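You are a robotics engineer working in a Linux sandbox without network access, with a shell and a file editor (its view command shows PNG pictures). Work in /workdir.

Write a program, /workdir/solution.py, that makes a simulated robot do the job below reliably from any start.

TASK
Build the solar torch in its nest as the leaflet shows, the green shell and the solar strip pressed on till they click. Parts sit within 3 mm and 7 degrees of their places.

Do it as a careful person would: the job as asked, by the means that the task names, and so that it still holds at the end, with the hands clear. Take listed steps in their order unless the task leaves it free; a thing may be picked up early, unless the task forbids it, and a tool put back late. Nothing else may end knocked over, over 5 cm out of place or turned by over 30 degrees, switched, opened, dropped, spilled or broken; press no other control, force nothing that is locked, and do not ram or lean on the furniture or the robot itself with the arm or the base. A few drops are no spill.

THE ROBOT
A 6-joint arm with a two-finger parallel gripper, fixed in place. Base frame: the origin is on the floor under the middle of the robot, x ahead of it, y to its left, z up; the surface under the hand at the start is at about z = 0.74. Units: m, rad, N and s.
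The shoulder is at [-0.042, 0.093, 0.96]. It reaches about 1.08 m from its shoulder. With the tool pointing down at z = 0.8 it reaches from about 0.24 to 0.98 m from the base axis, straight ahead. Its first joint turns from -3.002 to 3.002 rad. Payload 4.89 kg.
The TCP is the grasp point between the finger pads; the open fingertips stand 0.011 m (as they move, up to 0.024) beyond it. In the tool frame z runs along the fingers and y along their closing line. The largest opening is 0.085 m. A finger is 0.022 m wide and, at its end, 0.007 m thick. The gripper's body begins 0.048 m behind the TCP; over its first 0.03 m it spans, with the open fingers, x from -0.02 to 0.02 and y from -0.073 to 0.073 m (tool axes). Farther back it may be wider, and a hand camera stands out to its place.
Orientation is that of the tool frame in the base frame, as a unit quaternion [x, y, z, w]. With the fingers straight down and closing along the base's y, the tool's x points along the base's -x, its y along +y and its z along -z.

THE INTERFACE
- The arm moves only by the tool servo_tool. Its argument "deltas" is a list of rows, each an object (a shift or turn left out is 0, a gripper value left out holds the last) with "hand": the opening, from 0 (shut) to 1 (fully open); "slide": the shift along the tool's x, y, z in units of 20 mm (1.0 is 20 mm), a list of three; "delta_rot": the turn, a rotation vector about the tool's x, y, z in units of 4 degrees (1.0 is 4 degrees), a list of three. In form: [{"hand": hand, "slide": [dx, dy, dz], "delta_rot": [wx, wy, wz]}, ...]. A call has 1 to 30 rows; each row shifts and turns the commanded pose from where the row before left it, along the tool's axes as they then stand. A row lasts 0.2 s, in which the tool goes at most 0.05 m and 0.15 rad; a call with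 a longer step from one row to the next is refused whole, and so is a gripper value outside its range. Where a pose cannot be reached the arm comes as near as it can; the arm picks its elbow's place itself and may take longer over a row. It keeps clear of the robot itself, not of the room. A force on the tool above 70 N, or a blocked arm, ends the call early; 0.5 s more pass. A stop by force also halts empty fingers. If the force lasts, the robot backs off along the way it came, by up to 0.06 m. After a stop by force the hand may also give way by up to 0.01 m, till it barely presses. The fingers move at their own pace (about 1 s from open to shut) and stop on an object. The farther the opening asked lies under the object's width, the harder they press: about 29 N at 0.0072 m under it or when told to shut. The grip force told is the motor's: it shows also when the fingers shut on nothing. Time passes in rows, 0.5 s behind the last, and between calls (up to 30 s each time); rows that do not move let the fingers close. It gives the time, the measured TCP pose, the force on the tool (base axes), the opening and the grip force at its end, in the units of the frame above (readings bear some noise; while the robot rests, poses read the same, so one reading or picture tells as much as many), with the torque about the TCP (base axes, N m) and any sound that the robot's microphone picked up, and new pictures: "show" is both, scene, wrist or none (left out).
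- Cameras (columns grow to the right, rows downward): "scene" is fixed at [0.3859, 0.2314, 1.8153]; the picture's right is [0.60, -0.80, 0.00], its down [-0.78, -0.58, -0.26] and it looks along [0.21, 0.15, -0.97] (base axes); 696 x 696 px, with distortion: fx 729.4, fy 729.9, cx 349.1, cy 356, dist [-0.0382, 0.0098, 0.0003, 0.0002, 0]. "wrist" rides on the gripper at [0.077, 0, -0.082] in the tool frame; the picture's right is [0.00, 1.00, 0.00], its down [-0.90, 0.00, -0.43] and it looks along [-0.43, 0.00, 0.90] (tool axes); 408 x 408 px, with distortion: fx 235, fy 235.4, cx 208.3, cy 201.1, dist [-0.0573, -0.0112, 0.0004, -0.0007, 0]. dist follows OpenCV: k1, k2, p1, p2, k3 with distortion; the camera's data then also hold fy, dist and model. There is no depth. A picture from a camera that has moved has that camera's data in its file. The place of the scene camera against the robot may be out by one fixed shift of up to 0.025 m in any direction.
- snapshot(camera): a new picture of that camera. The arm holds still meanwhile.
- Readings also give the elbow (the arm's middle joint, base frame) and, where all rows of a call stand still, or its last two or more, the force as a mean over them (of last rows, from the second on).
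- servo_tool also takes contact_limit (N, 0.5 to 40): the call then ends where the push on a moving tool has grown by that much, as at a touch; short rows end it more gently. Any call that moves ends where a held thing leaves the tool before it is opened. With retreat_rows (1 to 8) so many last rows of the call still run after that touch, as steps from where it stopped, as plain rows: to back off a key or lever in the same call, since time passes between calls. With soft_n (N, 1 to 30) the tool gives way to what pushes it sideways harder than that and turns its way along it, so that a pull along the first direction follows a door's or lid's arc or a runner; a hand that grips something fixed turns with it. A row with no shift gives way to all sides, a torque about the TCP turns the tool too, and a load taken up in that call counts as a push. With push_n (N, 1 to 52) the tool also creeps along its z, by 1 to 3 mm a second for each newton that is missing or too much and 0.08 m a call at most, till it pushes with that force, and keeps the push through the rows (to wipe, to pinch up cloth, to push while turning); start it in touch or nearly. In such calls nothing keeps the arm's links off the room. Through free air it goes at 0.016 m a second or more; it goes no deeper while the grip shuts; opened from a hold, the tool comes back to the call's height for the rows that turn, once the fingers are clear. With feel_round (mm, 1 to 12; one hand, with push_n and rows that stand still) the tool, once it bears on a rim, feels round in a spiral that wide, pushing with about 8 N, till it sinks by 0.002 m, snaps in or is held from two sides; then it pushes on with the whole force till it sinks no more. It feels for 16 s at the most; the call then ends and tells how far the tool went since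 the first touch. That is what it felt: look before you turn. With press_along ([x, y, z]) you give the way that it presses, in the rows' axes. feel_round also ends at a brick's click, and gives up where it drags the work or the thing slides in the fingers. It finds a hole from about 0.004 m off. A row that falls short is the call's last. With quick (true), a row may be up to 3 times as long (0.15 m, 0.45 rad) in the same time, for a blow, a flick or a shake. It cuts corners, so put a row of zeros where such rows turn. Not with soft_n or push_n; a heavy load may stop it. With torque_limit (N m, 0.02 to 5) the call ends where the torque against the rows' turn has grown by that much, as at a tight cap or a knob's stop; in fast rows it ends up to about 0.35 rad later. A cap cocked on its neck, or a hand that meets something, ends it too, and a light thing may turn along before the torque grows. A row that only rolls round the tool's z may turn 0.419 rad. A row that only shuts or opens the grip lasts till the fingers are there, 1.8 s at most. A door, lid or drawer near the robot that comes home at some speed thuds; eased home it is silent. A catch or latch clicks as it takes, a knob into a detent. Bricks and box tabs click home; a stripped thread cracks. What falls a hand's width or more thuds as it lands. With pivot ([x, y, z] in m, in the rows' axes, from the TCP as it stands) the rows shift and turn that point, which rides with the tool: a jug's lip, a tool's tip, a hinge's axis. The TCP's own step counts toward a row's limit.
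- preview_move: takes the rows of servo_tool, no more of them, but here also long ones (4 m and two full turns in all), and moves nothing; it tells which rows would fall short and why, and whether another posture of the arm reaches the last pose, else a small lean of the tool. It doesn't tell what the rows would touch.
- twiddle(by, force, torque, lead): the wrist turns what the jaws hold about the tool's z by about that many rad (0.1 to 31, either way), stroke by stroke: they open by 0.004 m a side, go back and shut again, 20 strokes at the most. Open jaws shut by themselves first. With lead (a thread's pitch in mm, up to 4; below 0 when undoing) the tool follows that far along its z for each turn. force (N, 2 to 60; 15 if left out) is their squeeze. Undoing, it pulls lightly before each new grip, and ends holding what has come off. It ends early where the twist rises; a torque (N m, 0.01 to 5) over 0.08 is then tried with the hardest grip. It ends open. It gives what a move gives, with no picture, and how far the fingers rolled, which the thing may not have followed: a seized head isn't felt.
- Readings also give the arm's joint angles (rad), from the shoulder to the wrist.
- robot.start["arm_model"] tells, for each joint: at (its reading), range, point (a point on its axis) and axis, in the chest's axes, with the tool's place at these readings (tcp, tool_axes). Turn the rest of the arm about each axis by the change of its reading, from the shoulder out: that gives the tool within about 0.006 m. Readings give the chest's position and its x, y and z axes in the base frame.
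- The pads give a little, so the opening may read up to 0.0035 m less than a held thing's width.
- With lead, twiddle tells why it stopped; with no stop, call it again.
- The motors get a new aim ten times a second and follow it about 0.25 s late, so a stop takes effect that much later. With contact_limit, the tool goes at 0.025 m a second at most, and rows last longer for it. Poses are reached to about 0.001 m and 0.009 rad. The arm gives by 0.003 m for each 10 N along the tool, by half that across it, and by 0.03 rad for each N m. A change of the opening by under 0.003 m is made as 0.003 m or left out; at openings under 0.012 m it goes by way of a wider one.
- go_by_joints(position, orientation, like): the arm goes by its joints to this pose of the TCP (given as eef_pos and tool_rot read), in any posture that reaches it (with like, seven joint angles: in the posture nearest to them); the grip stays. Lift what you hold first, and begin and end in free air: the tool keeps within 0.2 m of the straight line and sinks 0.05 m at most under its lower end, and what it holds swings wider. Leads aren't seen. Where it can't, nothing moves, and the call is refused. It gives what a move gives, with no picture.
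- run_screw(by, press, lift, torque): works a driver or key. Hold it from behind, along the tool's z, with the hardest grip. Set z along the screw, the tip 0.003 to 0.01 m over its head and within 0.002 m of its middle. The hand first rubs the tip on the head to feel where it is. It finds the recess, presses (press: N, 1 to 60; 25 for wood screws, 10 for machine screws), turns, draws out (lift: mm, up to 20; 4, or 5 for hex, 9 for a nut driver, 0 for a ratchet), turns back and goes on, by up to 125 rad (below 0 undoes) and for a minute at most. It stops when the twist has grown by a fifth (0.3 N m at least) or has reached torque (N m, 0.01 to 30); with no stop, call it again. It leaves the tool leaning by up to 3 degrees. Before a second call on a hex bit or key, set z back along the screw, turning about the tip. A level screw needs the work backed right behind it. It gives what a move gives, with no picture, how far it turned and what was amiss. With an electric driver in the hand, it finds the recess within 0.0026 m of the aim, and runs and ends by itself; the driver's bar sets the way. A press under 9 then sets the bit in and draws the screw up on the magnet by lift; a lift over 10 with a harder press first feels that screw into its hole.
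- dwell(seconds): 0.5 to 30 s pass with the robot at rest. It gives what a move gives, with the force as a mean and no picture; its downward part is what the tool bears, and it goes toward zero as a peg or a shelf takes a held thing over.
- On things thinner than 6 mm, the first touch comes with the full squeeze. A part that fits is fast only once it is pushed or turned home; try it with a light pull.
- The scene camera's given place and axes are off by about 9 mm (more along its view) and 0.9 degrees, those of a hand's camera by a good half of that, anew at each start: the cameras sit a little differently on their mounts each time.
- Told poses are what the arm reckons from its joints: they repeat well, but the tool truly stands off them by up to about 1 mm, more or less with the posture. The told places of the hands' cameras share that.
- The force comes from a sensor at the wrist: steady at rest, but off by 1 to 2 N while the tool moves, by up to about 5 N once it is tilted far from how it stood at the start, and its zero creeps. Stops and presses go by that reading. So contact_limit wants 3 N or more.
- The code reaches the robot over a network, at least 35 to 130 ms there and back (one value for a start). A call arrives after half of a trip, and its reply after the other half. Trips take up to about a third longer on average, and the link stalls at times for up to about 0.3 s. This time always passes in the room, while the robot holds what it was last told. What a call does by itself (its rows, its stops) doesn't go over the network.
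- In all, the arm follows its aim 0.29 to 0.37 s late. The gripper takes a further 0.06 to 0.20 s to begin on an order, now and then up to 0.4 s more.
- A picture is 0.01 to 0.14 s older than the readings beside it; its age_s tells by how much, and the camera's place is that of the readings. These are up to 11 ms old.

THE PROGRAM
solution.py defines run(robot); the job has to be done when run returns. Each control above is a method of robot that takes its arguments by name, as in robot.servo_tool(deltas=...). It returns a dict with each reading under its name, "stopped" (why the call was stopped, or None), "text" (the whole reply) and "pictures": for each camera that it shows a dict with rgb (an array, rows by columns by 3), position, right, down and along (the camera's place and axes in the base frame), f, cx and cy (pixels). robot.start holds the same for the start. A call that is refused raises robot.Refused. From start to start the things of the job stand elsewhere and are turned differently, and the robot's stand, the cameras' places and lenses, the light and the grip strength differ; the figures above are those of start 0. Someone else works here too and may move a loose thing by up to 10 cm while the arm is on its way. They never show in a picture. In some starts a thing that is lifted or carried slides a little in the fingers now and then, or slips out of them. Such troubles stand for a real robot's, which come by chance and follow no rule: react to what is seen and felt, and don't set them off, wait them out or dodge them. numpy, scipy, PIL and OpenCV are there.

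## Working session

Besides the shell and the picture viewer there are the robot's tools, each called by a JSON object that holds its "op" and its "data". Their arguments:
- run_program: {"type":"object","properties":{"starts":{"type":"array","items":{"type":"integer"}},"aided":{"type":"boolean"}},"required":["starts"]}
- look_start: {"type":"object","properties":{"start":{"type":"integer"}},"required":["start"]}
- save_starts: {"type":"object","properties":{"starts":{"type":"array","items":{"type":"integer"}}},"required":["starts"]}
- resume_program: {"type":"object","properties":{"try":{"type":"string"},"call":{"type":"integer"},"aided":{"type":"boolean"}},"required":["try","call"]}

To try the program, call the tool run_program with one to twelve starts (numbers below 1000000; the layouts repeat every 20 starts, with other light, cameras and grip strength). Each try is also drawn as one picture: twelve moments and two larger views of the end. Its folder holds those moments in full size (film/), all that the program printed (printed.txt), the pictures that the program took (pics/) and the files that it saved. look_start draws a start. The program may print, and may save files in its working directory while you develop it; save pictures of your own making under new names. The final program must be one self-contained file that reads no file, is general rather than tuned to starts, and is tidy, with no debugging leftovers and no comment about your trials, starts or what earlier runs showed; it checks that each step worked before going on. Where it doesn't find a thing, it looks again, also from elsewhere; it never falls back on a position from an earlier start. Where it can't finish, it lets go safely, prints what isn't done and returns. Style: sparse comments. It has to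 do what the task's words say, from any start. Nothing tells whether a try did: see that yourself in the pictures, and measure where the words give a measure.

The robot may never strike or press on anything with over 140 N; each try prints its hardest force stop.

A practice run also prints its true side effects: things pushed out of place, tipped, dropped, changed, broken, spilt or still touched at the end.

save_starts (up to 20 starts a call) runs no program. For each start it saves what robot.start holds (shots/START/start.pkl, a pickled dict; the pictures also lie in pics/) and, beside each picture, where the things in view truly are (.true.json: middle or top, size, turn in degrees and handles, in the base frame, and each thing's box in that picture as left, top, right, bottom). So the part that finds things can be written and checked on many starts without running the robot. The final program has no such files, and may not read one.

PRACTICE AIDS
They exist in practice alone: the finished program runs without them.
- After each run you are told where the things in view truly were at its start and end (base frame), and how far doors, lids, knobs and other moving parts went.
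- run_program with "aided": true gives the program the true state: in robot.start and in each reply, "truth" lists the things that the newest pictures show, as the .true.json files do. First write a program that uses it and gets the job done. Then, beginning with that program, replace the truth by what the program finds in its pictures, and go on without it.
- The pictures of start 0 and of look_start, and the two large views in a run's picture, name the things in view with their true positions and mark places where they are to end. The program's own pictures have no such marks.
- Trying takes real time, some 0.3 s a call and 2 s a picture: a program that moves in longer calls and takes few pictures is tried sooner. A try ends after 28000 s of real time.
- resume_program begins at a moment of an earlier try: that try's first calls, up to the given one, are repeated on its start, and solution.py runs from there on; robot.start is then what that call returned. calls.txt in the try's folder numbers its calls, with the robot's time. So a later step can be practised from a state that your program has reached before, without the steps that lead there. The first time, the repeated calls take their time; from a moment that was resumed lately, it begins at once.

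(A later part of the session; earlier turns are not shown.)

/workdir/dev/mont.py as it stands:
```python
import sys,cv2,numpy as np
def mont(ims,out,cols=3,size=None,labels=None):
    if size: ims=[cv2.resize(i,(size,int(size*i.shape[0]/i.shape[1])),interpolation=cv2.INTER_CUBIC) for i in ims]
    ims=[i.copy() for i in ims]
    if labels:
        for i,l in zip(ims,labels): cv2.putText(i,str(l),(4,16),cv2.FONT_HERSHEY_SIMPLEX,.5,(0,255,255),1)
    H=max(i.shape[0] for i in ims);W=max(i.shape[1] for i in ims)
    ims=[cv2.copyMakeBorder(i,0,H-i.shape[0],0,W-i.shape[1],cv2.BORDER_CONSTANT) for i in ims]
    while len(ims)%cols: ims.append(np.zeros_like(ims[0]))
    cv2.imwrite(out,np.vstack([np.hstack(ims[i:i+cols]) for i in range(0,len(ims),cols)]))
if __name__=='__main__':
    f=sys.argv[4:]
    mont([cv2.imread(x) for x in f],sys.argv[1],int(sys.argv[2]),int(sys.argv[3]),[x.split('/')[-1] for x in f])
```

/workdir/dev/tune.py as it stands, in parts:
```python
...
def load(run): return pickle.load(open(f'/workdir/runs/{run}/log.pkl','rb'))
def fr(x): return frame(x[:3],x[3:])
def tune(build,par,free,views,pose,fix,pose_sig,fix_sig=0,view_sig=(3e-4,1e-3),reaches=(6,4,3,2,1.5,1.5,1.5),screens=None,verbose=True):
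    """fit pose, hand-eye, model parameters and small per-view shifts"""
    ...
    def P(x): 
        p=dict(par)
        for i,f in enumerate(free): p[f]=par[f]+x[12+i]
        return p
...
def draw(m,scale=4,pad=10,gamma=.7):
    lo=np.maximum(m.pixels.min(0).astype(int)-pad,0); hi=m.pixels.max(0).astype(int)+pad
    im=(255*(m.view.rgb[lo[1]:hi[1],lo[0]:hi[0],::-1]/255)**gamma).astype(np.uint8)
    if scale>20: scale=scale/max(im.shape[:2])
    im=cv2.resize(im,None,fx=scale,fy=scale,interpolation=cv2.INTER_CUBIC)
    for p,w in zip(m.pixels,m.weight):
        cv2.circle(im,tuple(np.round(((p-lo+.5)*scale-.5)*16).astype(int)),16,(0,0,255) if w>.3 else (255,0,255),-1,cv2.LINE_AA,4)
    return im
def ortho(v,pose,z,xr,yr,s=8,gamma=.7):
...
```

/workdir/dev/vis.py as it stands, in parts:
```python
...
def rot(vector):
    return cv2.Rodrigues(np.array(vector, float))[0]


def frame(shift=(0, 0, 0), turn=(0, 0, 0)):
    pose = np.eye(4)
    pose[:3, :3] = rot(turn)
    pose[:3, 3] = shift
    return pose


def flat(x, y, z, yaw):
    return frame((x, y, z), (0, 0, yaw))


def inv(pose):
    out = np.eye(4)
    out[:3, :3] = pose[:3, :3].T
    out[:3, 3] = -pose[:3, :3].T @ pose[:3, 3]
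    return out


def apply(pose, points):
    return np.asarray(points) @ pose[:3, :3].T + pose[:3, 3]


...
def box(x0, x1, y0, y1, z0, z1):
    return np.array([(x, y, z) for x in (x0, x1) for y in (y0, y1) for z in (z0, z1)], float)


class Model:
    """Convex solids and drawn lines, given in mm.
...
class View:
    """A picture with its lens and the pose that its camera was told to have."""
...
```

View /workdir/pics/a.png

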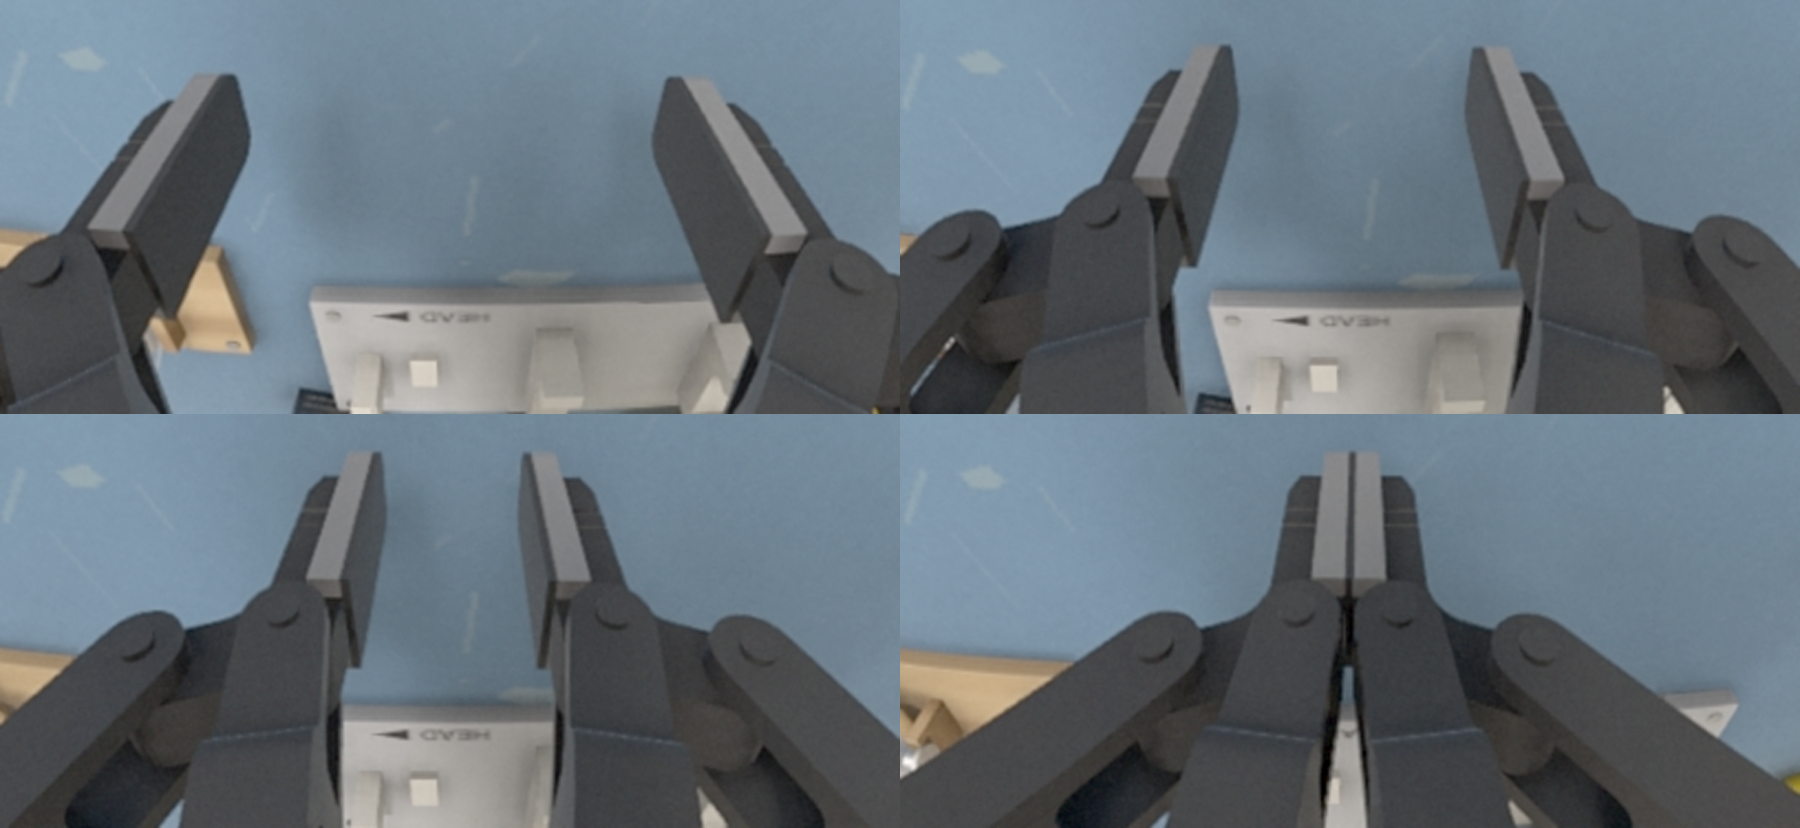

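```bash
cd /workdir/dev; python3 -c "
from tune import *
A=[];B=[];P=[]
for run in ('004_start0','006_start0'):
  for t,r in load(run):
    if not r['pictures']: continue
    v=View(r['pictures']['wrist']); R=v.told[:3,:3]@(rot([0,np.radians(-25.51),0])@rot([0,0,np.pi/2])).T
    A.append(np.c_[R,np.eye(3)]);B.append(v.told[:3,3]-r['eef_pos']);P.append(np.r_[r['eef_pos'],np.degrees(np.arctan2(-R[0,1],R[1,1]))])
x=np.linalg.lstsq(np.vstack(A),np.hstack(B),rcond=None)[0]; print(x*1e3,(np.vstack(A)@x-np.hstack(B)).std()*1e3)
for a,b,p in list(zip(A,B,P))[::7]: print(p,(b-a[:,:3]@x[:3])*1e3)
"

```

```text
[ 76.91   -0.034 -81.49    0.276   1.093  -0.683] 0.1558464796193448
[ 0.5    0.2    0.8   44.836] [ 0.363  1.171 -0.51 ]
[ 0.5    0.2    0.799 44.611] [ 0.25   1.077 -0.583]
[ 0.592  0.381  0.854 90.075] [ 0.202  0.956 -0.666]
[  0.594   0.387   0.902 134.922] [ 0.372  1.218 -0.609]
[ 0.661  0.409  0.775 47.948] [ 0.208  1.099 -0.538]
[  0.542   0.057   0.789 134.986] [ 0.274  1.212 -0.767]
[ 0.584 -0.051  0.773  0.003] [ 0.169  0.89  -0.511]
[   0.54    -0.056    0.79  -150.045] [ 0.03   1.06  -0.873]
[ 0.65   0.01   0.79  89.861] [ 0.258  1.035 -0.643]
[ 0.45   0.     0.84  -0.465] [ 0.214  1.106 -0.692]
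[  0.45   -0.011   0.789 -90.23 ] [ 0.562  1.002 -0.58 ]
[ 0.512  0.234  0.778 89.628] [ 0.122  1.124 -0.765]
[  0.452   0.167   0.823 -90.275] [ 0.146  1.14  -0.85 ]
[ 0.353  0.435  0.778 89.49 ] [ 0.475  0.875 -0.916]
[ 0.725  0.241  0.814 44.66 ] [ 0.326  1.099 -0.938]
[ 0.743  0.171  0.825 44.764] [ 0.503  0.812 -0.506]
[  0.825   0.096   0.822 -45.508] [ 0.119  1.111 -0.929]
```

```bash
cd /workdir/dev; cat >> tune.py <<'EOF'
MOUNT=frame((.0769,0,-.0815),(0,np.radians(-25.51),0))@frame(turn=(0,0,np.pi/2))
def prism(axis,outline,a,b):
    return np.array([np.insert(np.array(p,float),axis,t) for p in outline for t in (a,b)])
EOF
cat > t_nest.py <<'EOF'
from tune import *
L=load('004_start0')
V=[View(r['pictures']['wrist']) for t,r in L if t=='nest']
def post(a,b,lo,hi,c):
    s=np.sign(a); return [(a,lo),(b,lo),(b,hi),(a+s*c,hi),(a,hi-c)]
def build(p):
    g=lambda *k:[p[i] for i in k]
    S=[(box(-112,112,-50,50,0,p['H']),0)]
    for s in (1,-1):
        S.append((prism(1,post(s*p['t1'],s*p['t0'],p['H'],p['th'],p['c']),-12,12),0))
    S.append((box(60,72,-12,12,p['H'],p['ph']),0))
    for a,b in ((-74,-58),(2,18)):
        S.append((box(a,b,-p['si'],p['si'],p['H'],p['sl']),0))
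        for s in (1,-1): S.append((prism(0,post(s*p['si'],s*p['so'],p['H'],p['sh'],p['c']),a,b),0))
    return S,[]
par=dict(H=8,t0=95,t1=84.4,th=31.5,ph=12,si=21.4,so=33,sl=23,sh=35,c=1.5)
pose=flat(.5997,.3746,.7395,-np.pi/4)
fix=np.array([ 1.87,-1.521,10.899,-7.292,0.825,-4.115])*1e-3
pose,fix,par,M=tune(build,par,list(par),V,pose,fix,[.01,.01,.002,0.003,0.003,.02],[.004]*3+[.008]*3,view_sig=(1.5e-4,3e-4),reaches=(3,2,1.5,1.5,1.5,1.5))
pickle.dump((pose,fix,par),open('/workdir/dev/nest0.pkl','wb'))
def fb(p):
    S=[];Ln=[]
    for s in (1,-1):
        w,e,c,d=p['w'],p['e'],p['c'],p['d']; x=p['x']; y=p['y']+s*p['g']
        o=[(x-w,e-p['l']),(x-w,e-d),(x-w+c,e),(x+w-c,e),(x+w,e-d),(x+w,e-p['l'])]
        P=prism(1,o,y,y+s*p['t']); P[:,1]+=s*(P[:,2]-e)*p['k']*.01
        S.append((P,0))
        Ln.append(([(x+w,y+s*p['r']+s*(z-e)*p['k']*.01,z) for z in (e-d,e-p['l'])],(1,0,0)))
    return S,Ln
ims=[]
for i in range(8):
    r=L[i][1]; v=View(r['pictures']['wrist']); v.told=MOUNT; g=r['finger_gap']*1e3
    e=np.interp(g,[0, 9, 17, 30, 42, 51, 68.5, 85.3], [24.1, 24.5, 24.4, 23.5, 22.3, 20.9, 17, 11])
    p=dict(w=11,e=e,c=2.5,d=2.5,x=0,y=0,g=g/2,l=37.5,t=7.3,r=1.1,k=0)
    _,_,p,M=tune(fb,p,['e','x','y','g','k','t','r','c','d','l'],[v],np.eye(4),fix,0,0,view_sig=(1e-8,1e-8),reaches=(5,4,3,2,1.5,1.5),verbose=False)
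    print(g,e,' '.join(f'{k}={x:.2f}' for k,x in p.items()))
    ims.append(draw(M[0],900))
mont([ims[i] for i in (0,2,4,6)],'/workdir/pics/a.png',2)
EOF
python3 t_nest.py
```

```text
med [0.15  0.161 0.136 0.148 0.164 0.155 0.145 0.128 0.121 0.145 0.094 0.122 0.128 0.125 0.135 0.114 0.149 0.131 0.167 0.104]
pose [599.682 374.677 740.507] [  0.047  -0.022 -45.058] fix [ 1.778 -1.532 11.08  -7.365  1.234 -4.481] sd [0.125 0.121 0.199 0.42  0.603 1.344]
H=6.90(0.20), t0=94.94(0.05), t1=84.93(0.06), th=30.39(0.22), ph=11.03(0.23), si=21.33(0.05), so=32.98(0.03), sl=22.28(0.21), sh=34.28(0.21), c=2.28(0.16)
view shifts rms [0.085 0.108 0.091 0.089 0.074 0.042]
85.3 11.0 w=11.00 e=11.42 c=2.67 d=3.35 x=-0.91 y=0.12 g=43.16 l=37.92 t=6.82 r=1.60 k=-0.03
68.5 17.0 w=11.00 e=16.89 c=2.81 d=3.50 x=-0.55 y=0.14 g=34.45 l=37.56 t=6.71 r=1.51 k=-0.05
51.2 20.85542857142857 w=11.00 e=20.63 c=2.72 d=3.40 x=-0.27 y=0.14 g=25.81 l=37.46 t=6.63 r=1.49 k=-0.04
42.4 22.23777777777778 w=11.00 e=22.43 c=3.27 d=3.22 x=-0.56 y=0.15 g=21.34 l=37.61 t=6.74 r=1.52 k=-0.04
30.4 23.46 w=11.00 e=23.64 c=2.96 d=3.01 x=-0.55 y=0.15 g=15.33 l=37.50 t=6.67 r=1.48 k=-0.03
17.2 24.386153846153846 w=11.00 e=24.38 c=2.99 d=2.58 x=-0.72 y=0.15 g=8.78 l=37.39 t=6.70 r=1.53 k=-0.04
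8.8 24.49111111111111 w=11.00 e=24.62 c=2.54 d=2.53 x=-0.93 y=0.16 g=4.47 l=37.36 t=6.72 r=1.51 k=-0.06
0.0 24.1 w=11.00 e=23.86 c=2.50 d=2.99 x=-0.58 y=-0.38 g=-0.01 l=37.23 t=6.35 r=1.37 k=-0.03
```

View /workdir/pics/a.png

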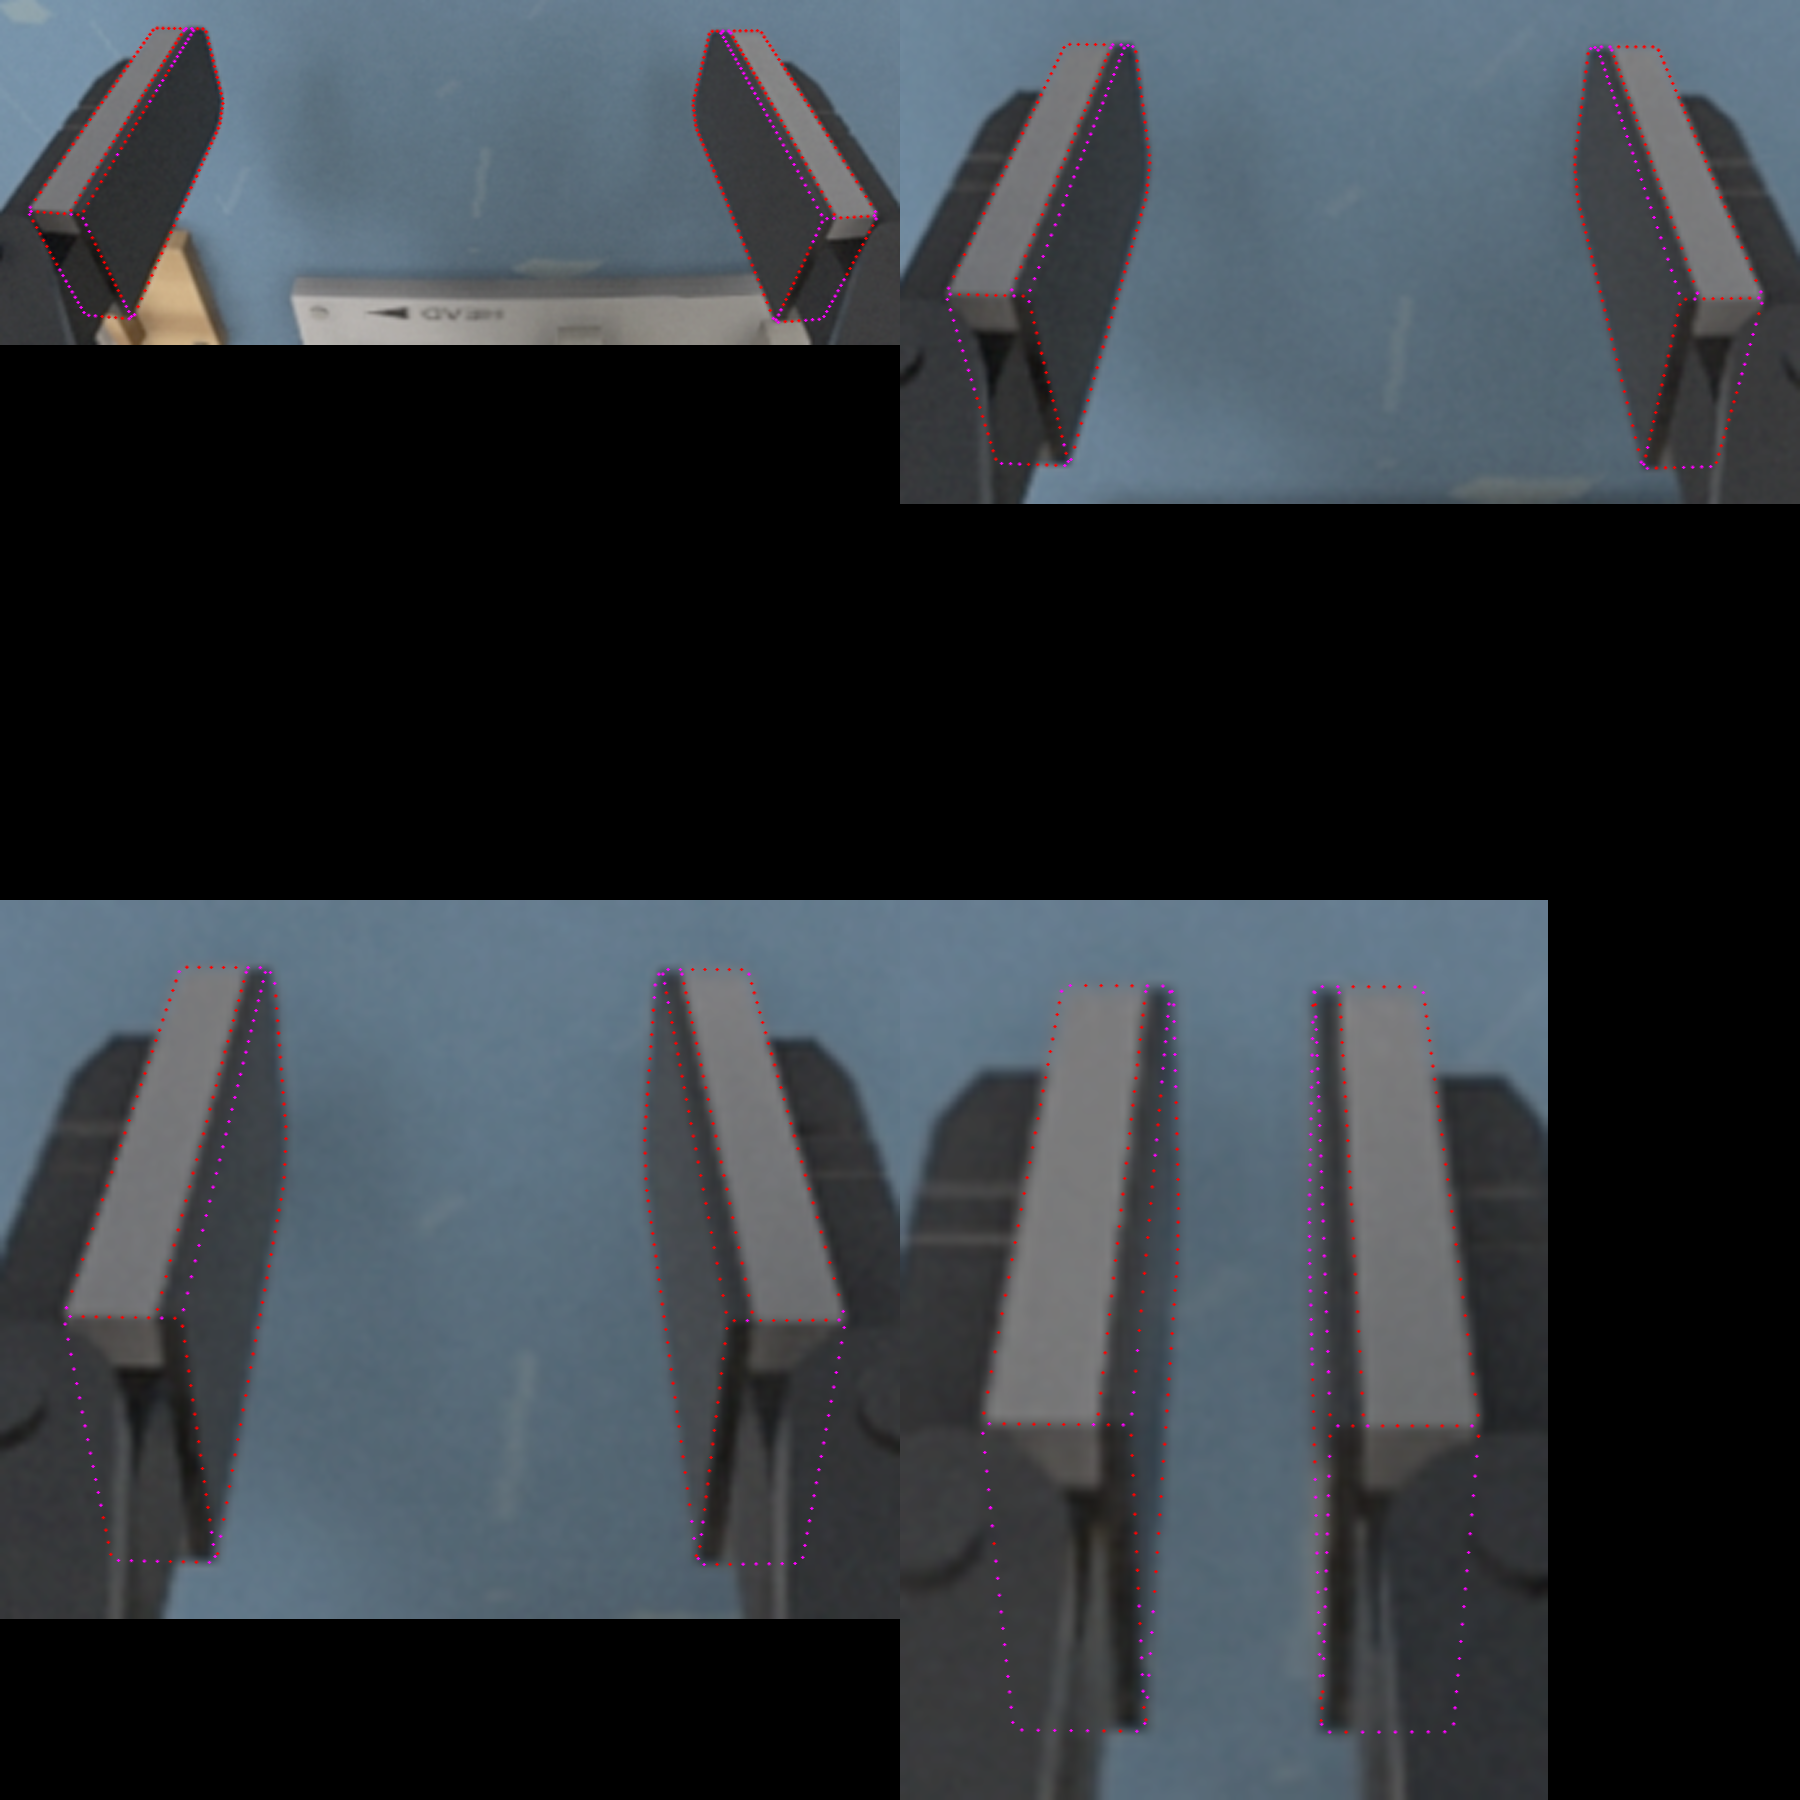

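```bash
cd /workdir/dev; cat >> tune.py <<'EOF'
FIX0=np.array([1.80,-1.50,10.6,-7.3,1.2,-4.4])*1e-3
def views(L,idx,fix=FIX0):
    V=[View(L[i][1]['pictures']['wrist']) for i in idx]
    for v in V: v.pose=v.told@fr(fix)
    return V
FING=Model([(box(-14,14,s*42,s*75,-60,11.5),0,0) for s in (1,-1)])
def fing(v,F): return [(FING,inv(MOUNT@F),0.002)]
EOF
cat > t_low.py <<'EOF'
from tune import *
L=load('006_start0'); V=views(L,range(52,62))
XS=[36,42,48,54,60,66]
def build(p):
    side=[(-84,17),(-82.8,19.8),(-80,p['w'])]+[(x,p[f'w{x}']) for x in XS]+[(p['xs'],p['wh']),(p['xs'],p['wb']),(84,p['wb'])]
    Ln=[([(-84,-17,0),(-84,17,0)],(0,0,1))]
    for s in (1,-1):
        Ln.append(([(x,s*y,0) for x,y in side],(0,0,1)))
        Ln.append(([(p['xi'],0,0),(p['xi'],s*p['wi'],0),(30,s*p['wi'],0)],(0,0,1)))
    return [(box(0,1,0,1,-20,-19),0,0)],Ln
par=dict(w=21,w36=21,w42=21.7,w48=23.7,w54=26.2,w60=27.5,w66=28,wh=28,xs=74,wb=26,xi=-81.8,wi=18.8)
pose=flat(.4495,.2005,.74+.0215,0)@frame(turn=(0,-np.radians(4.5),0))
pose,fix,par,M=tune(build,par,[],V[:5],pose,FIX0,[.01,.01,.005,0.003,0.03,.02],0,view_sig=(1.5e-4,3e-4),reaches=(4,3,2),screens=fing)
pose,fix,par,M=tune(build,par,list(par),V,pose,FIX0,[.01,.01,.005,0.003,0.03,.02],0,view_sig=(1.5e-4,3e-4),reaches=(2,2,1.5,1.5),screens=fing)
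pickle.dump(pose,open('low0.pkl','wb'))
a=ortho(V[4],pose,0,(-90,-25),(-30,30),10); b=ortho(V[3],pose,0,(-25,35),(-30,30),10); c=ortho(V[2],pose,0,(35,90),(-30,30),10)
cv2.imwrite('../pics/a.png',np.hstack([a,b,c]))
print([apply(inv(pose),v.pose[:3,3])*1e3 for v in V])
EOF
python3 t_low.py
```

```text
med [0.512 0.268 0.515 0.358 0.298]
pose [450.484 200.874 762.774] [-0.007 -4.938  0.04 ] fix [ 1.8 -1.5 10.6 -7.3  1.2 -4.4] sd [0. 0. 0. 0. 0. 0.]

view shifts rms [0.094 0.101 0.025 0.052 0.055 0.063]
med [0.575 0.329 0.612 0.175 0.156 0.404 0.378 0.65  0.303 0.195]
pose [450.384 200.768 761.935] [-0.098 -4.519 -0.102] fix [ 1.8 -1.5 10.6 -7.3  1.2 -4.4] sd [0. 0. 0. 0. 0. 0.]
w=21.09(0.06), w36=21.24(0.06), w42=20.91(0.19), w48=23.55(0.19), w54=25.38(0.29), w60=28.11(0.30), w66=28.45(0.22), wh=27.92(0.49), xs=73.98(1.22), wb=26.27(0.19), xi=-80.92(0.14), wi=18.72(0.03)
view shifts rms [0.067 0.111 0.025 0.061 0.038 0.038]
[array([ 12.729,   2.231, 175.91 ]), array([-14.966,   2.067, 122.32 ]), array([ 69.206,  -1.428, 105.951]), array([  8.842,  -0.836, 110.713]), array([-51.171,  -0.551, 115.558]), array([ 46.796, -98.06 ,  95.507]), array([-32.871, -97.148, 101.478]), array([51.484, 99.108, 95.729]), array([-28.241,  99.357, 102.133]), array([ 15.989,   2.191, 155.392])]
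```

View /workdir/pics/a.png

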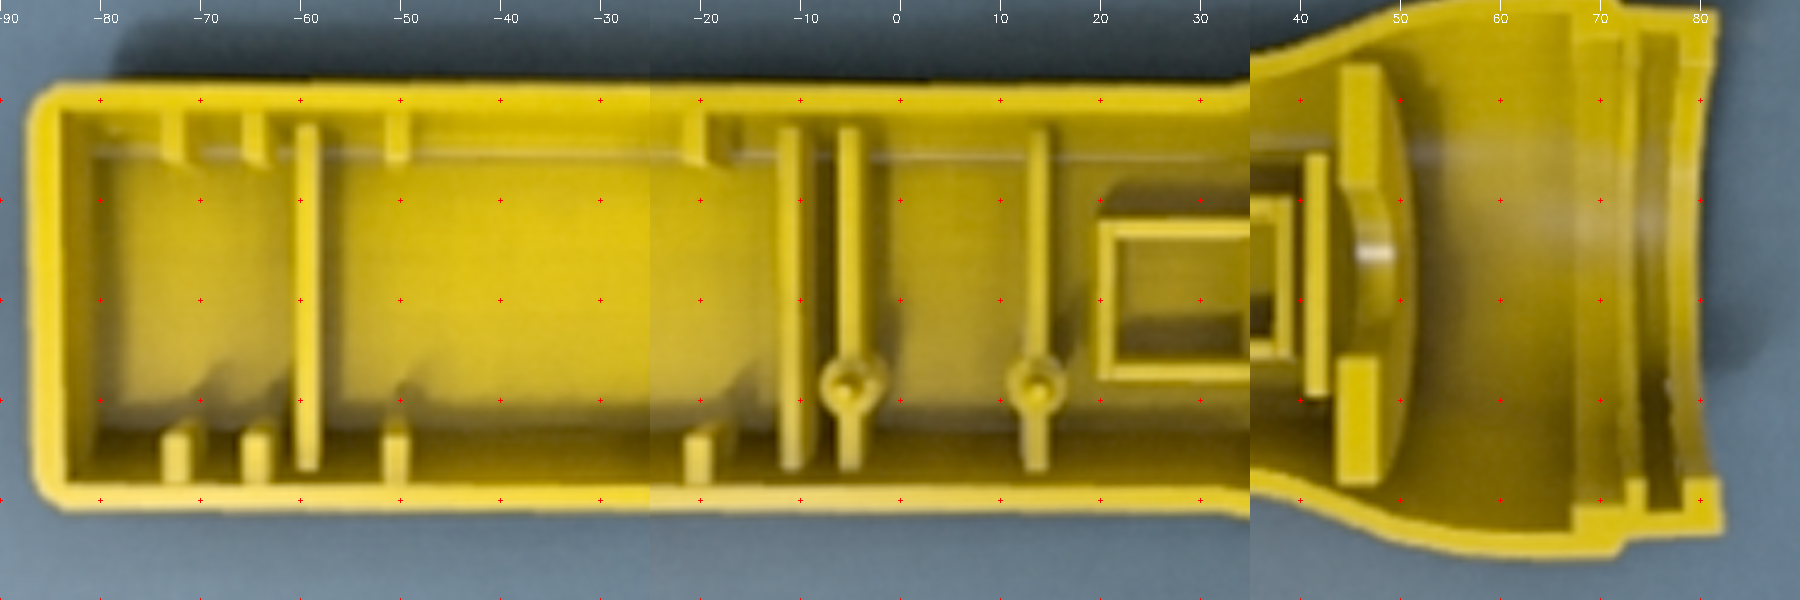

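```bash
cd /workdir/dev; cat > t_low.py <<'EOF'
from tune import *
L=load('006_start0'); V=views(L,range(52,62))
XS=[34,39,44,49,54,59,64]
UP=(0,0,1)
def rect(x0,x1,y0,y1,z): return ([(x0,y0,z),(x1,y0,z),(x1,y1,z),(x0,y1,z),(x0,y0,z)],UP)
def build(p,full=True):
    side=[(-84,0),(-84,17),(-82.8,19.8),(-80,p['w'])]+[(x,p[f'w{x}']) for x in XS]+[(p['xs'],p['wh']),(p['xs']+1,p['wb']),(p['xe'],p['wb']),(p['xe'],p['wl'])]
    Ln=[];S=[]
    for s in (1,-1):
        Ln.append(([(x,s*y,0) for x,y in side],UP))
        Ln.append(([(p['xi'],0,0),(p['xi'],s*p['wi'],0),(34,s*p['wi'],0)],UP))
        S.append((box(-84,34,s*18.8,s*21,-10,0),0,0))
        if full:
            Ln.append(([(x,s*y,0) for x,y in [(p['xe'],p['wl']),(p['g1'],p['wl']),(p['g1'],p['gy']),(p['g0'],p['gy']),(p['g0'],p['ry']),(p['r0'],p['ry']),(p['r0'],p['sy']),(p['s0'],p['sy']),(p['s0'],25.5)]],UP))
            for k in 'abcd': Ln.append(([(p['x'+k+'_']+dx,s*y,p['zr']) for dx,y in ((-1.1,18),(-1.1,p['yr']),(1.1,p['yr']),(1.1,18))],UP))
            Ln.append(rect(p['c0'],p['c1'],s*p['cy0'],s*p['cy1'],p['cz']))
    if full:
        for k in '1234': Ln.append(rect(p['x'+k]-p['t']/2,p['x'+k]+p['t']/2,-17 if k in '12' else -5,17,p['z'+k]))
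        Ln.append(rect(p['x5']-p['t']/2,p['x5']+p['t']/2,-12,12,p['z5']))
        Ln.append(rect(p['p0'],p['p1'],-p['py'],p['py'],p['pz']))
        Ln.append(rect(p['q0'],p['q1'],-p['qy'],p['qy'],p['pz']))
    return S,Ln
par=dict(w=21,w34=21,w39=21.7,w44=23.7,w49=25.8,w54=27.2,w59=28,w64=28,wh=28,xs=74,wb=26,xi=-81.3,wi=18.7,xe=84,wl=20.5,g1=80.5,g0=77,gy=23.7,ry=20.5,r0=75,sy=23,s0=69.7,
 xa_=-70,xb_=-62,xc_=-47.5,xd_=-17.5,yr=13.5,zr=0,c0=47,c1=51,cy0=8.5,cy1=21,cz=0,x1=-57,x2=-8.3,x3=-2.5,x4=16.5,x5=44,t=2,z1=-3,z2=-3,z3=-4,z4=-4,z5=-1,p0=23,p1=41,py=8.5,q0=25,q1=39,qy=6.7,pz=-4)
if __name__=='__main__':
    pose=flat(.448,.2008,.7625,0)@frame(turn=(0,-np.radians(4.7),0))
    k=dict(view_sig=(1.5e-4,3e-4),screens=fing); ps=[.01,.01,.005,0.003,0.03,.02]
    pose,fix,par,M=tune(lambda p:build(p,False),par,[],V,pose,FIX0,ps,reaches=(3,2,2),**k)
    pose,fix,par,M=tune(build,par,list(par),V,pose,FIX0,ps,reaches=(2.5,2.5,2,2,1.5,1.5,1.5),**k)
    pickle.dump((pose,par),open('low0.pkl','wb'))
    mont([draw(M[i],950) for i in (2,4,5,8)],'../pics/a.png',2)
EOF
python3 t_low.py
```

```text
med [0.546 0.341 0.444 0.291 0.236 0.298 0.27  0.822 0.353 0.215]
pose [447.727 200.738 761.9  ] [-0.056 -4.329 -0.114] fix [ 1.8 -1.5 10.6 -7.3  1.2 -4.4] sd [0. 0. 0. 0. 0. 0.]

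view shifts rms [0.053 0.134 0.053 0.071 0.033 0.046]
med [0.378 0.344 0.3   0.21  0.203 0.29  0.201 0.266 0.252 0.214]
pose [447.233 200.8   761.542] [-0.132 -4.34  -0.141] fix [ 1.8 -1.5 10.6 -7.3  1.2 -4.4] sd [0. 0. 0. 0. 0. 0.]
w=21.11(0.06), w34=21.22(0.05), w39=21.84(0.13), w44=23.07(0.16), w49=25.25(0.17), w54=26.99(0.19), w59=27.84(0.18), w64=28.62(0.19), wh=28.39(0.24), xs=74.68(0.35), wb=26.51(0.15), xi=-80.78(0.11), wi=18.72(0.03), xe=84.78(0.24), wl=20.88(0.22), g1=81.20(0.32), g0=77.58(0.40), gy=23.85(0.22), ry=20.85(0.60), r0=75.69(0.48), sy=23.38(0.19), s0=70.35(0.27), xa_=-69.39(0.16), xb_=-61.40(0.16), xc_=-47.26(0.14), xd_=-17.13(0.13), yr=13.59(0.16), zr=0.84(0.20), c0=47.28(0.15), c1=51.30(0.15), cy0=8.74(0.19), cy1=20.91(0.25), cz=0.82(0.17), x1=-56.34(0.12), x2=-8.14(0.11), x3=-1.55(0.13), x4=16.97(0.12), x5=44.50(0.15), t=1.98(0.04), z1=-2.09(0.23), z2=-1.66(0.16), z3=-3.55(0.20), z4=-1.47(0.16), z5=-1.28(0.24), p0=23.16(0.14), p1=41.64(0.15), py=8.26(0.06), q0=24.74(0.14), q1=40.04(0.15), qy=6.39(0.08), pz=-2.57(0.12)
view shifts rms [0.101 0.13  0.037 0.08  0.059 0.034]
```

View /workdir/pics/a.png

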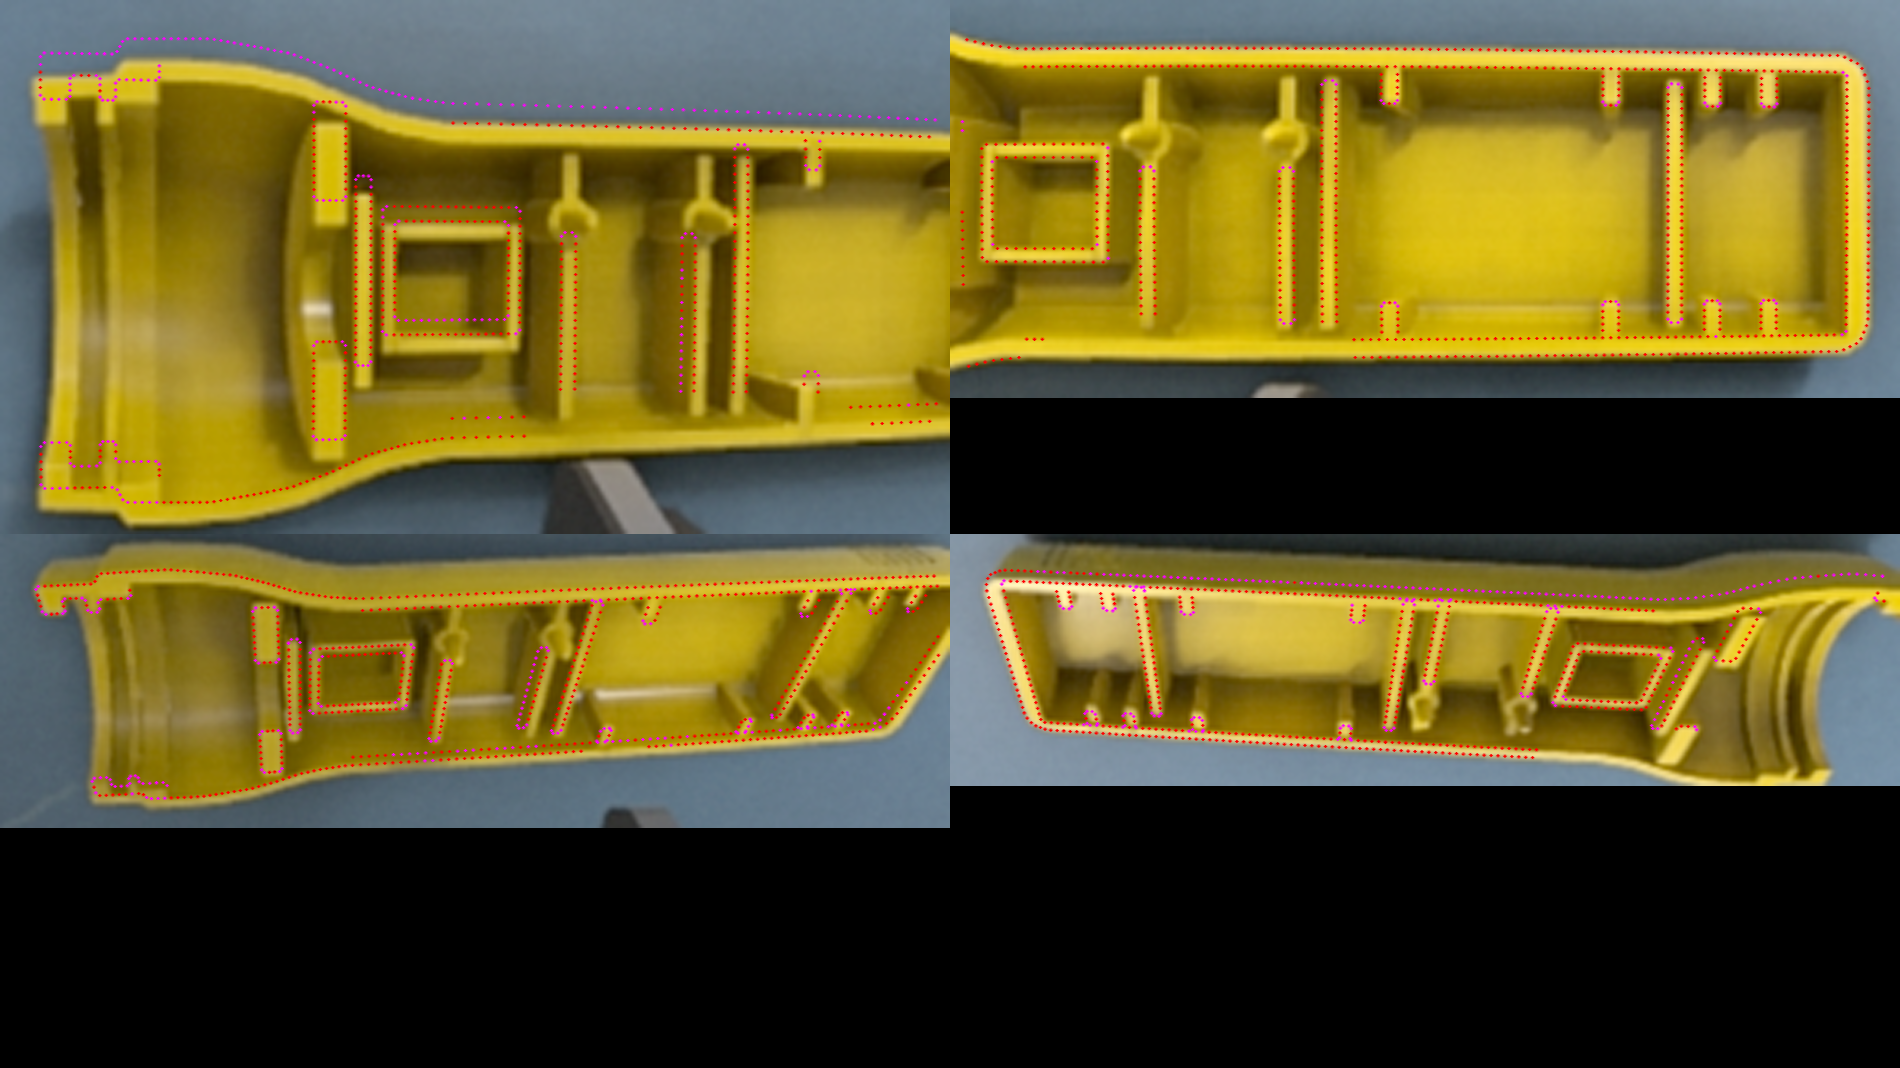

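```bash
cd /workdir/dev; cat > t_low2.py <<'EOF'
from t_low import *
pose,par=pickle.load(open('low0.pkl','rb'))
par['zr']=par['cz']=0; par['x3']=-2.3; par['z3']=-2;par['z4']=-2
pose=pose@frame((0.0003,0,.0007))
k=dict(view_sig=(1.5e-4,3e-4),screens=fing); ps=[.01,.01,.005,0.003,0.03,.02]
pose,fix,par,M=tune(build,par,[k for k in par if k not in('zr','cz')],V[3:],pose,FIX0,ps,reaches=(2,2,1.5,1.5,1.5),**k)
for i in range(3): tune(build,par,[],[V[i]],pose,FIX0,ps,reaches=(6,4,3,2,1.5),**k)
EOF
python3 t_low2.py
cat > t_parts.py <<'EOF'
from tune import *
L=load('006_start0'); UP=(0,0,1)
def rect(x0,x1,y0,y1,z): return ([(x0,y0,z),(x1,y0,z),(x1,y1,z),(x0,y1,z),(x0,y0,z)],UP)
def ring(x,y,z,r,n=10): return ([(x+r*np.cos(a),y+r*np.sin(a),z) for a in np.linspace(0,2*np.pi,n+1)],UP)
k=dict(view_sig=(1.5e-4,3e-4),screens=fing); ps=[.01,.01,.002,0,0,.05]; ims=[]
def pin(p):
    S=[(box(-p['a'],p['a'],-p['w'],p['w'],0,p['h']),0),(box(p['f'],-p['a'],-p['fw'],p['fw'],p['f0'],p['f1']),0)]
    S+=[(box(p['b'],-p['a'],s*p['y0'],s*p['y1'],p['b0'],p['b1']),0) for s in (1,-1)]
    return S,[rect(p['g0'],p['g1'],s*p['gy0'],s*p['gy1'],p['h']+.1) for s in (1,-1)]
par=dict(a=7,w=13,h=21,f=-15,fw=10,f0=0,f1=2,b=-15,y0=5.6,y1=7,b0=7,b1=13,g0=-.5,g1=4,gy0=4.8,gy1=7.8)
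_,_,_,M=tune(pin,par,list(par),views(L,range(28,36)),flat(.6465,.001,.74,np.pi),FIX0,ps,reaches=(5,4,3,2,2,1.5,1.5),**k); ims+=[draw(M[i],400) for i in (0,3,4,7)]
def bat(p): return [(box(-p['a'],p['a'],-p['w'],p['w'],0,p['h']),0)],[([(p['r'],-13,p['h']),(p['r'],13,p['h'])],UP)]
par=dict(a=22.5,w=13,h=22,r=13)
_,_,_,M=tune(bat,par,list(par),views(L,range(40,48)),flat(.4525,.001,.74,0),FIX0,ps,reaches=(5,4,3,2,2,1.5,1.5),**k); ims+=[draw(M[i],400) for i in (0,3,4,7)]
def pcb(p):
    c=1.2; o=[(sx*(p['a']-dx)+p['cx'],sy*(p['b']-dy)+p['cy']) for sx in (1,-1) for sy in (1,-1) for dx,dy in ((c,0),(0,c))]
    return [(box(-p['L'],p['L'],-p['W'],p['W'],0,p['t']),0),(prism(2,o,p['t'],p['h']),0)],[ring(s*p['hx'],p['hy'],p['t'],p['hr']) for s in (1,-1)]+[rect(-3,3,p['ry']-1.1,p['ry']+1.1,p['rz'])]
par=dict(L=13.5,W=13,t=1.6,a=8,b=5,cx=0,cy=0,h=14,hx=9.5,hy=-9,hr=2,ry=-9.5,rz=3)
_,_,_,M=tune(pcb,par,list(par),views(L,range(16,24)),flat(.5505,-.050,.74,0),FIX0,ps,reaches=(5,4,3,2,2,1.5,1.5),**k); ims+=[draw(M[i],400) for i in (0,3,4,6)]
mont(ims,'../pics/a.png',4)
EOF
python3 t_parts.py
```

```text
med [0.16  0.176 0.3   0.21  0.279 0.242 0.201]
pose [447.182 200.843 761.502] [-0.113 -4.332 -0.194] fix [ 1.8 -1.5 10.6 -7.3  1.2 -4.4] sd [0. 0. 0. 0. 0. 0.]
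w=21.19(0.06), w34=21.19(0.05), w39=21.77(0.15), w44=22.98(0.16), w49=25.12(0.20), w54=26.85(0.20), w59=27.78(0.19), w64=28.38(0.20), wh=28.45(0.25), xs=74.74(0.31), wb=26.45(0.17), xi=-80.79(0.12), wi=18.72(0.03), xe=84.94(0.26), wl=20.81(0.29), g1=81.39(0.38), g0=78.39(0.61), gy=23.89(0.32), ry=20.76(0.32), r0=75.83(0.46), sy=23.31(0.22), s0=70.50(0.30), xa_=-69.65(0.15), xb_=-61.52(0.15), xc_=-47.25(0.15), xd_=-17.10(0.15), yr=13.51(0.20), c0=47.65(0.18), c1=51.64(0.17), cy0=8.74(0.28), cy1=21.06(0.21), x1=-56.30(0.12), x2=-8.05(0.12), x3=-2.14(0.12), x4=16.94(0.13), x5=45.07(0.16), t=2.01(0.05), z1=-1.94(0.22), z2=-1.27(0.19), z3=-1.16(0.19), z4=-1.19(0.20), z5=0.90(0.26), p0=23.22(0.16), p1=41.64(0.17), py=8.24(0.06), q0=24.78(0.16), q1=40.00(0.18), qy=6.55(0.08), pz=-2.50(0.15)
view shifts rms [0.104 0.131 0.039 0.079 0.057 0.028]
med [0.152]
pose [447.556 202.993 761.574] [-0.17  -4.385  0.24 ] fix [ 1.8 -1.5 10.6 -7.3  1.2 -4.4] sd [0. 0. 0. 0. 0. 0.]

view shifts rms [0.    0.    0.    0.    0.004 0.001]
med [0.181]
pose [447.094 200.587 761.698] [-0.172 -4.535  0.158] fix [ 1.8 -1.5 10.6 -7.3  1.2 -4.4] sd [0. 0. 0. 0. 0. 0.]

view shifts rms [0.    0.    0.    0.    0.005 0.003]
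med [0.282]
pose [447.178 200.62  761.476] [-0.177 -4.854  0.284] fix [ 1.8 -1.5 10.6 -7.3  1.2 -4.4] sd [0. 0. 0. 0. 0. 0.]

view shifts rms [0.    0.    0.    0.005 0.001 0.001]
med [0.149 0.11  0.124 0.176 0.258 0.128 0.195 0.279]
pose [645.116   0.852 740.335] [ -0.      0.    179.497] fix [ 1.8 -1.5 10.6 -7.3  1.2 -4.4] sd [0. 0. 0. 0. 0. 0.]
a=6.99(0.03), w=12.98(0.04), h=20.47(0.15), f=-14.96(0.10), fw=10.40(0.12), f0=1.65(0.36), f1=1.67(0.28), b=-14.52(0.17), y0=5.42(0.11), y1=7.16(0.11), b0=4.87(0.30), b1=11.09(0.21), g0=-0.88(0.13), g1=4.05(0.14), gy0=4.82(0.09), gy1=7.80(0.11)
view shifts rms [0.122 0.102 0.012 0.045 0.057 0.002]
med [0.137 0.226 0.491 0.206 0.199 0.242 0.167 0.52 ]
pose [452.235   1.594 740.193] [ 0.    -0.    -0.601] fix [ 1.8 -1.5 10.6 -7.3  1.2 -4.4] sd [0. 0. 0. 0. 0. 0.]
a=21.94(0.04), w=12.70(0.04), h=21.79(0.15), r=12.24(0.06)
view shifts rms [0.151 0.073 0.035 0.035 0.068 0.004]
med [0.22  0.255 0.244 0.197 0.387 0.283 0.182 0.332]
pose [550.205 -49.93  739.581] [ 0.    -0.    -0.228] fix [ 1.8 -1.5 10.6 -7.3  1.2 -4.4] sd [0. 0. 0. 0. 0. 0.]
L=13.57(0.06), W=13.00(0.06), t=1.75(0.24), a=7.82(0.07), b=4.81(0.06), cx=0.03(0.09), cy=0.84(0.08), h=12.83(0.22), hx=9.60(0.14), hy=-9.15(0.13), hr=2.11(0.10), ry=-9.48(0.12), rz=2.90(0.33)
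view shifts rms [0.058 0.064 0.007 0.032 0.029 0.002]
```

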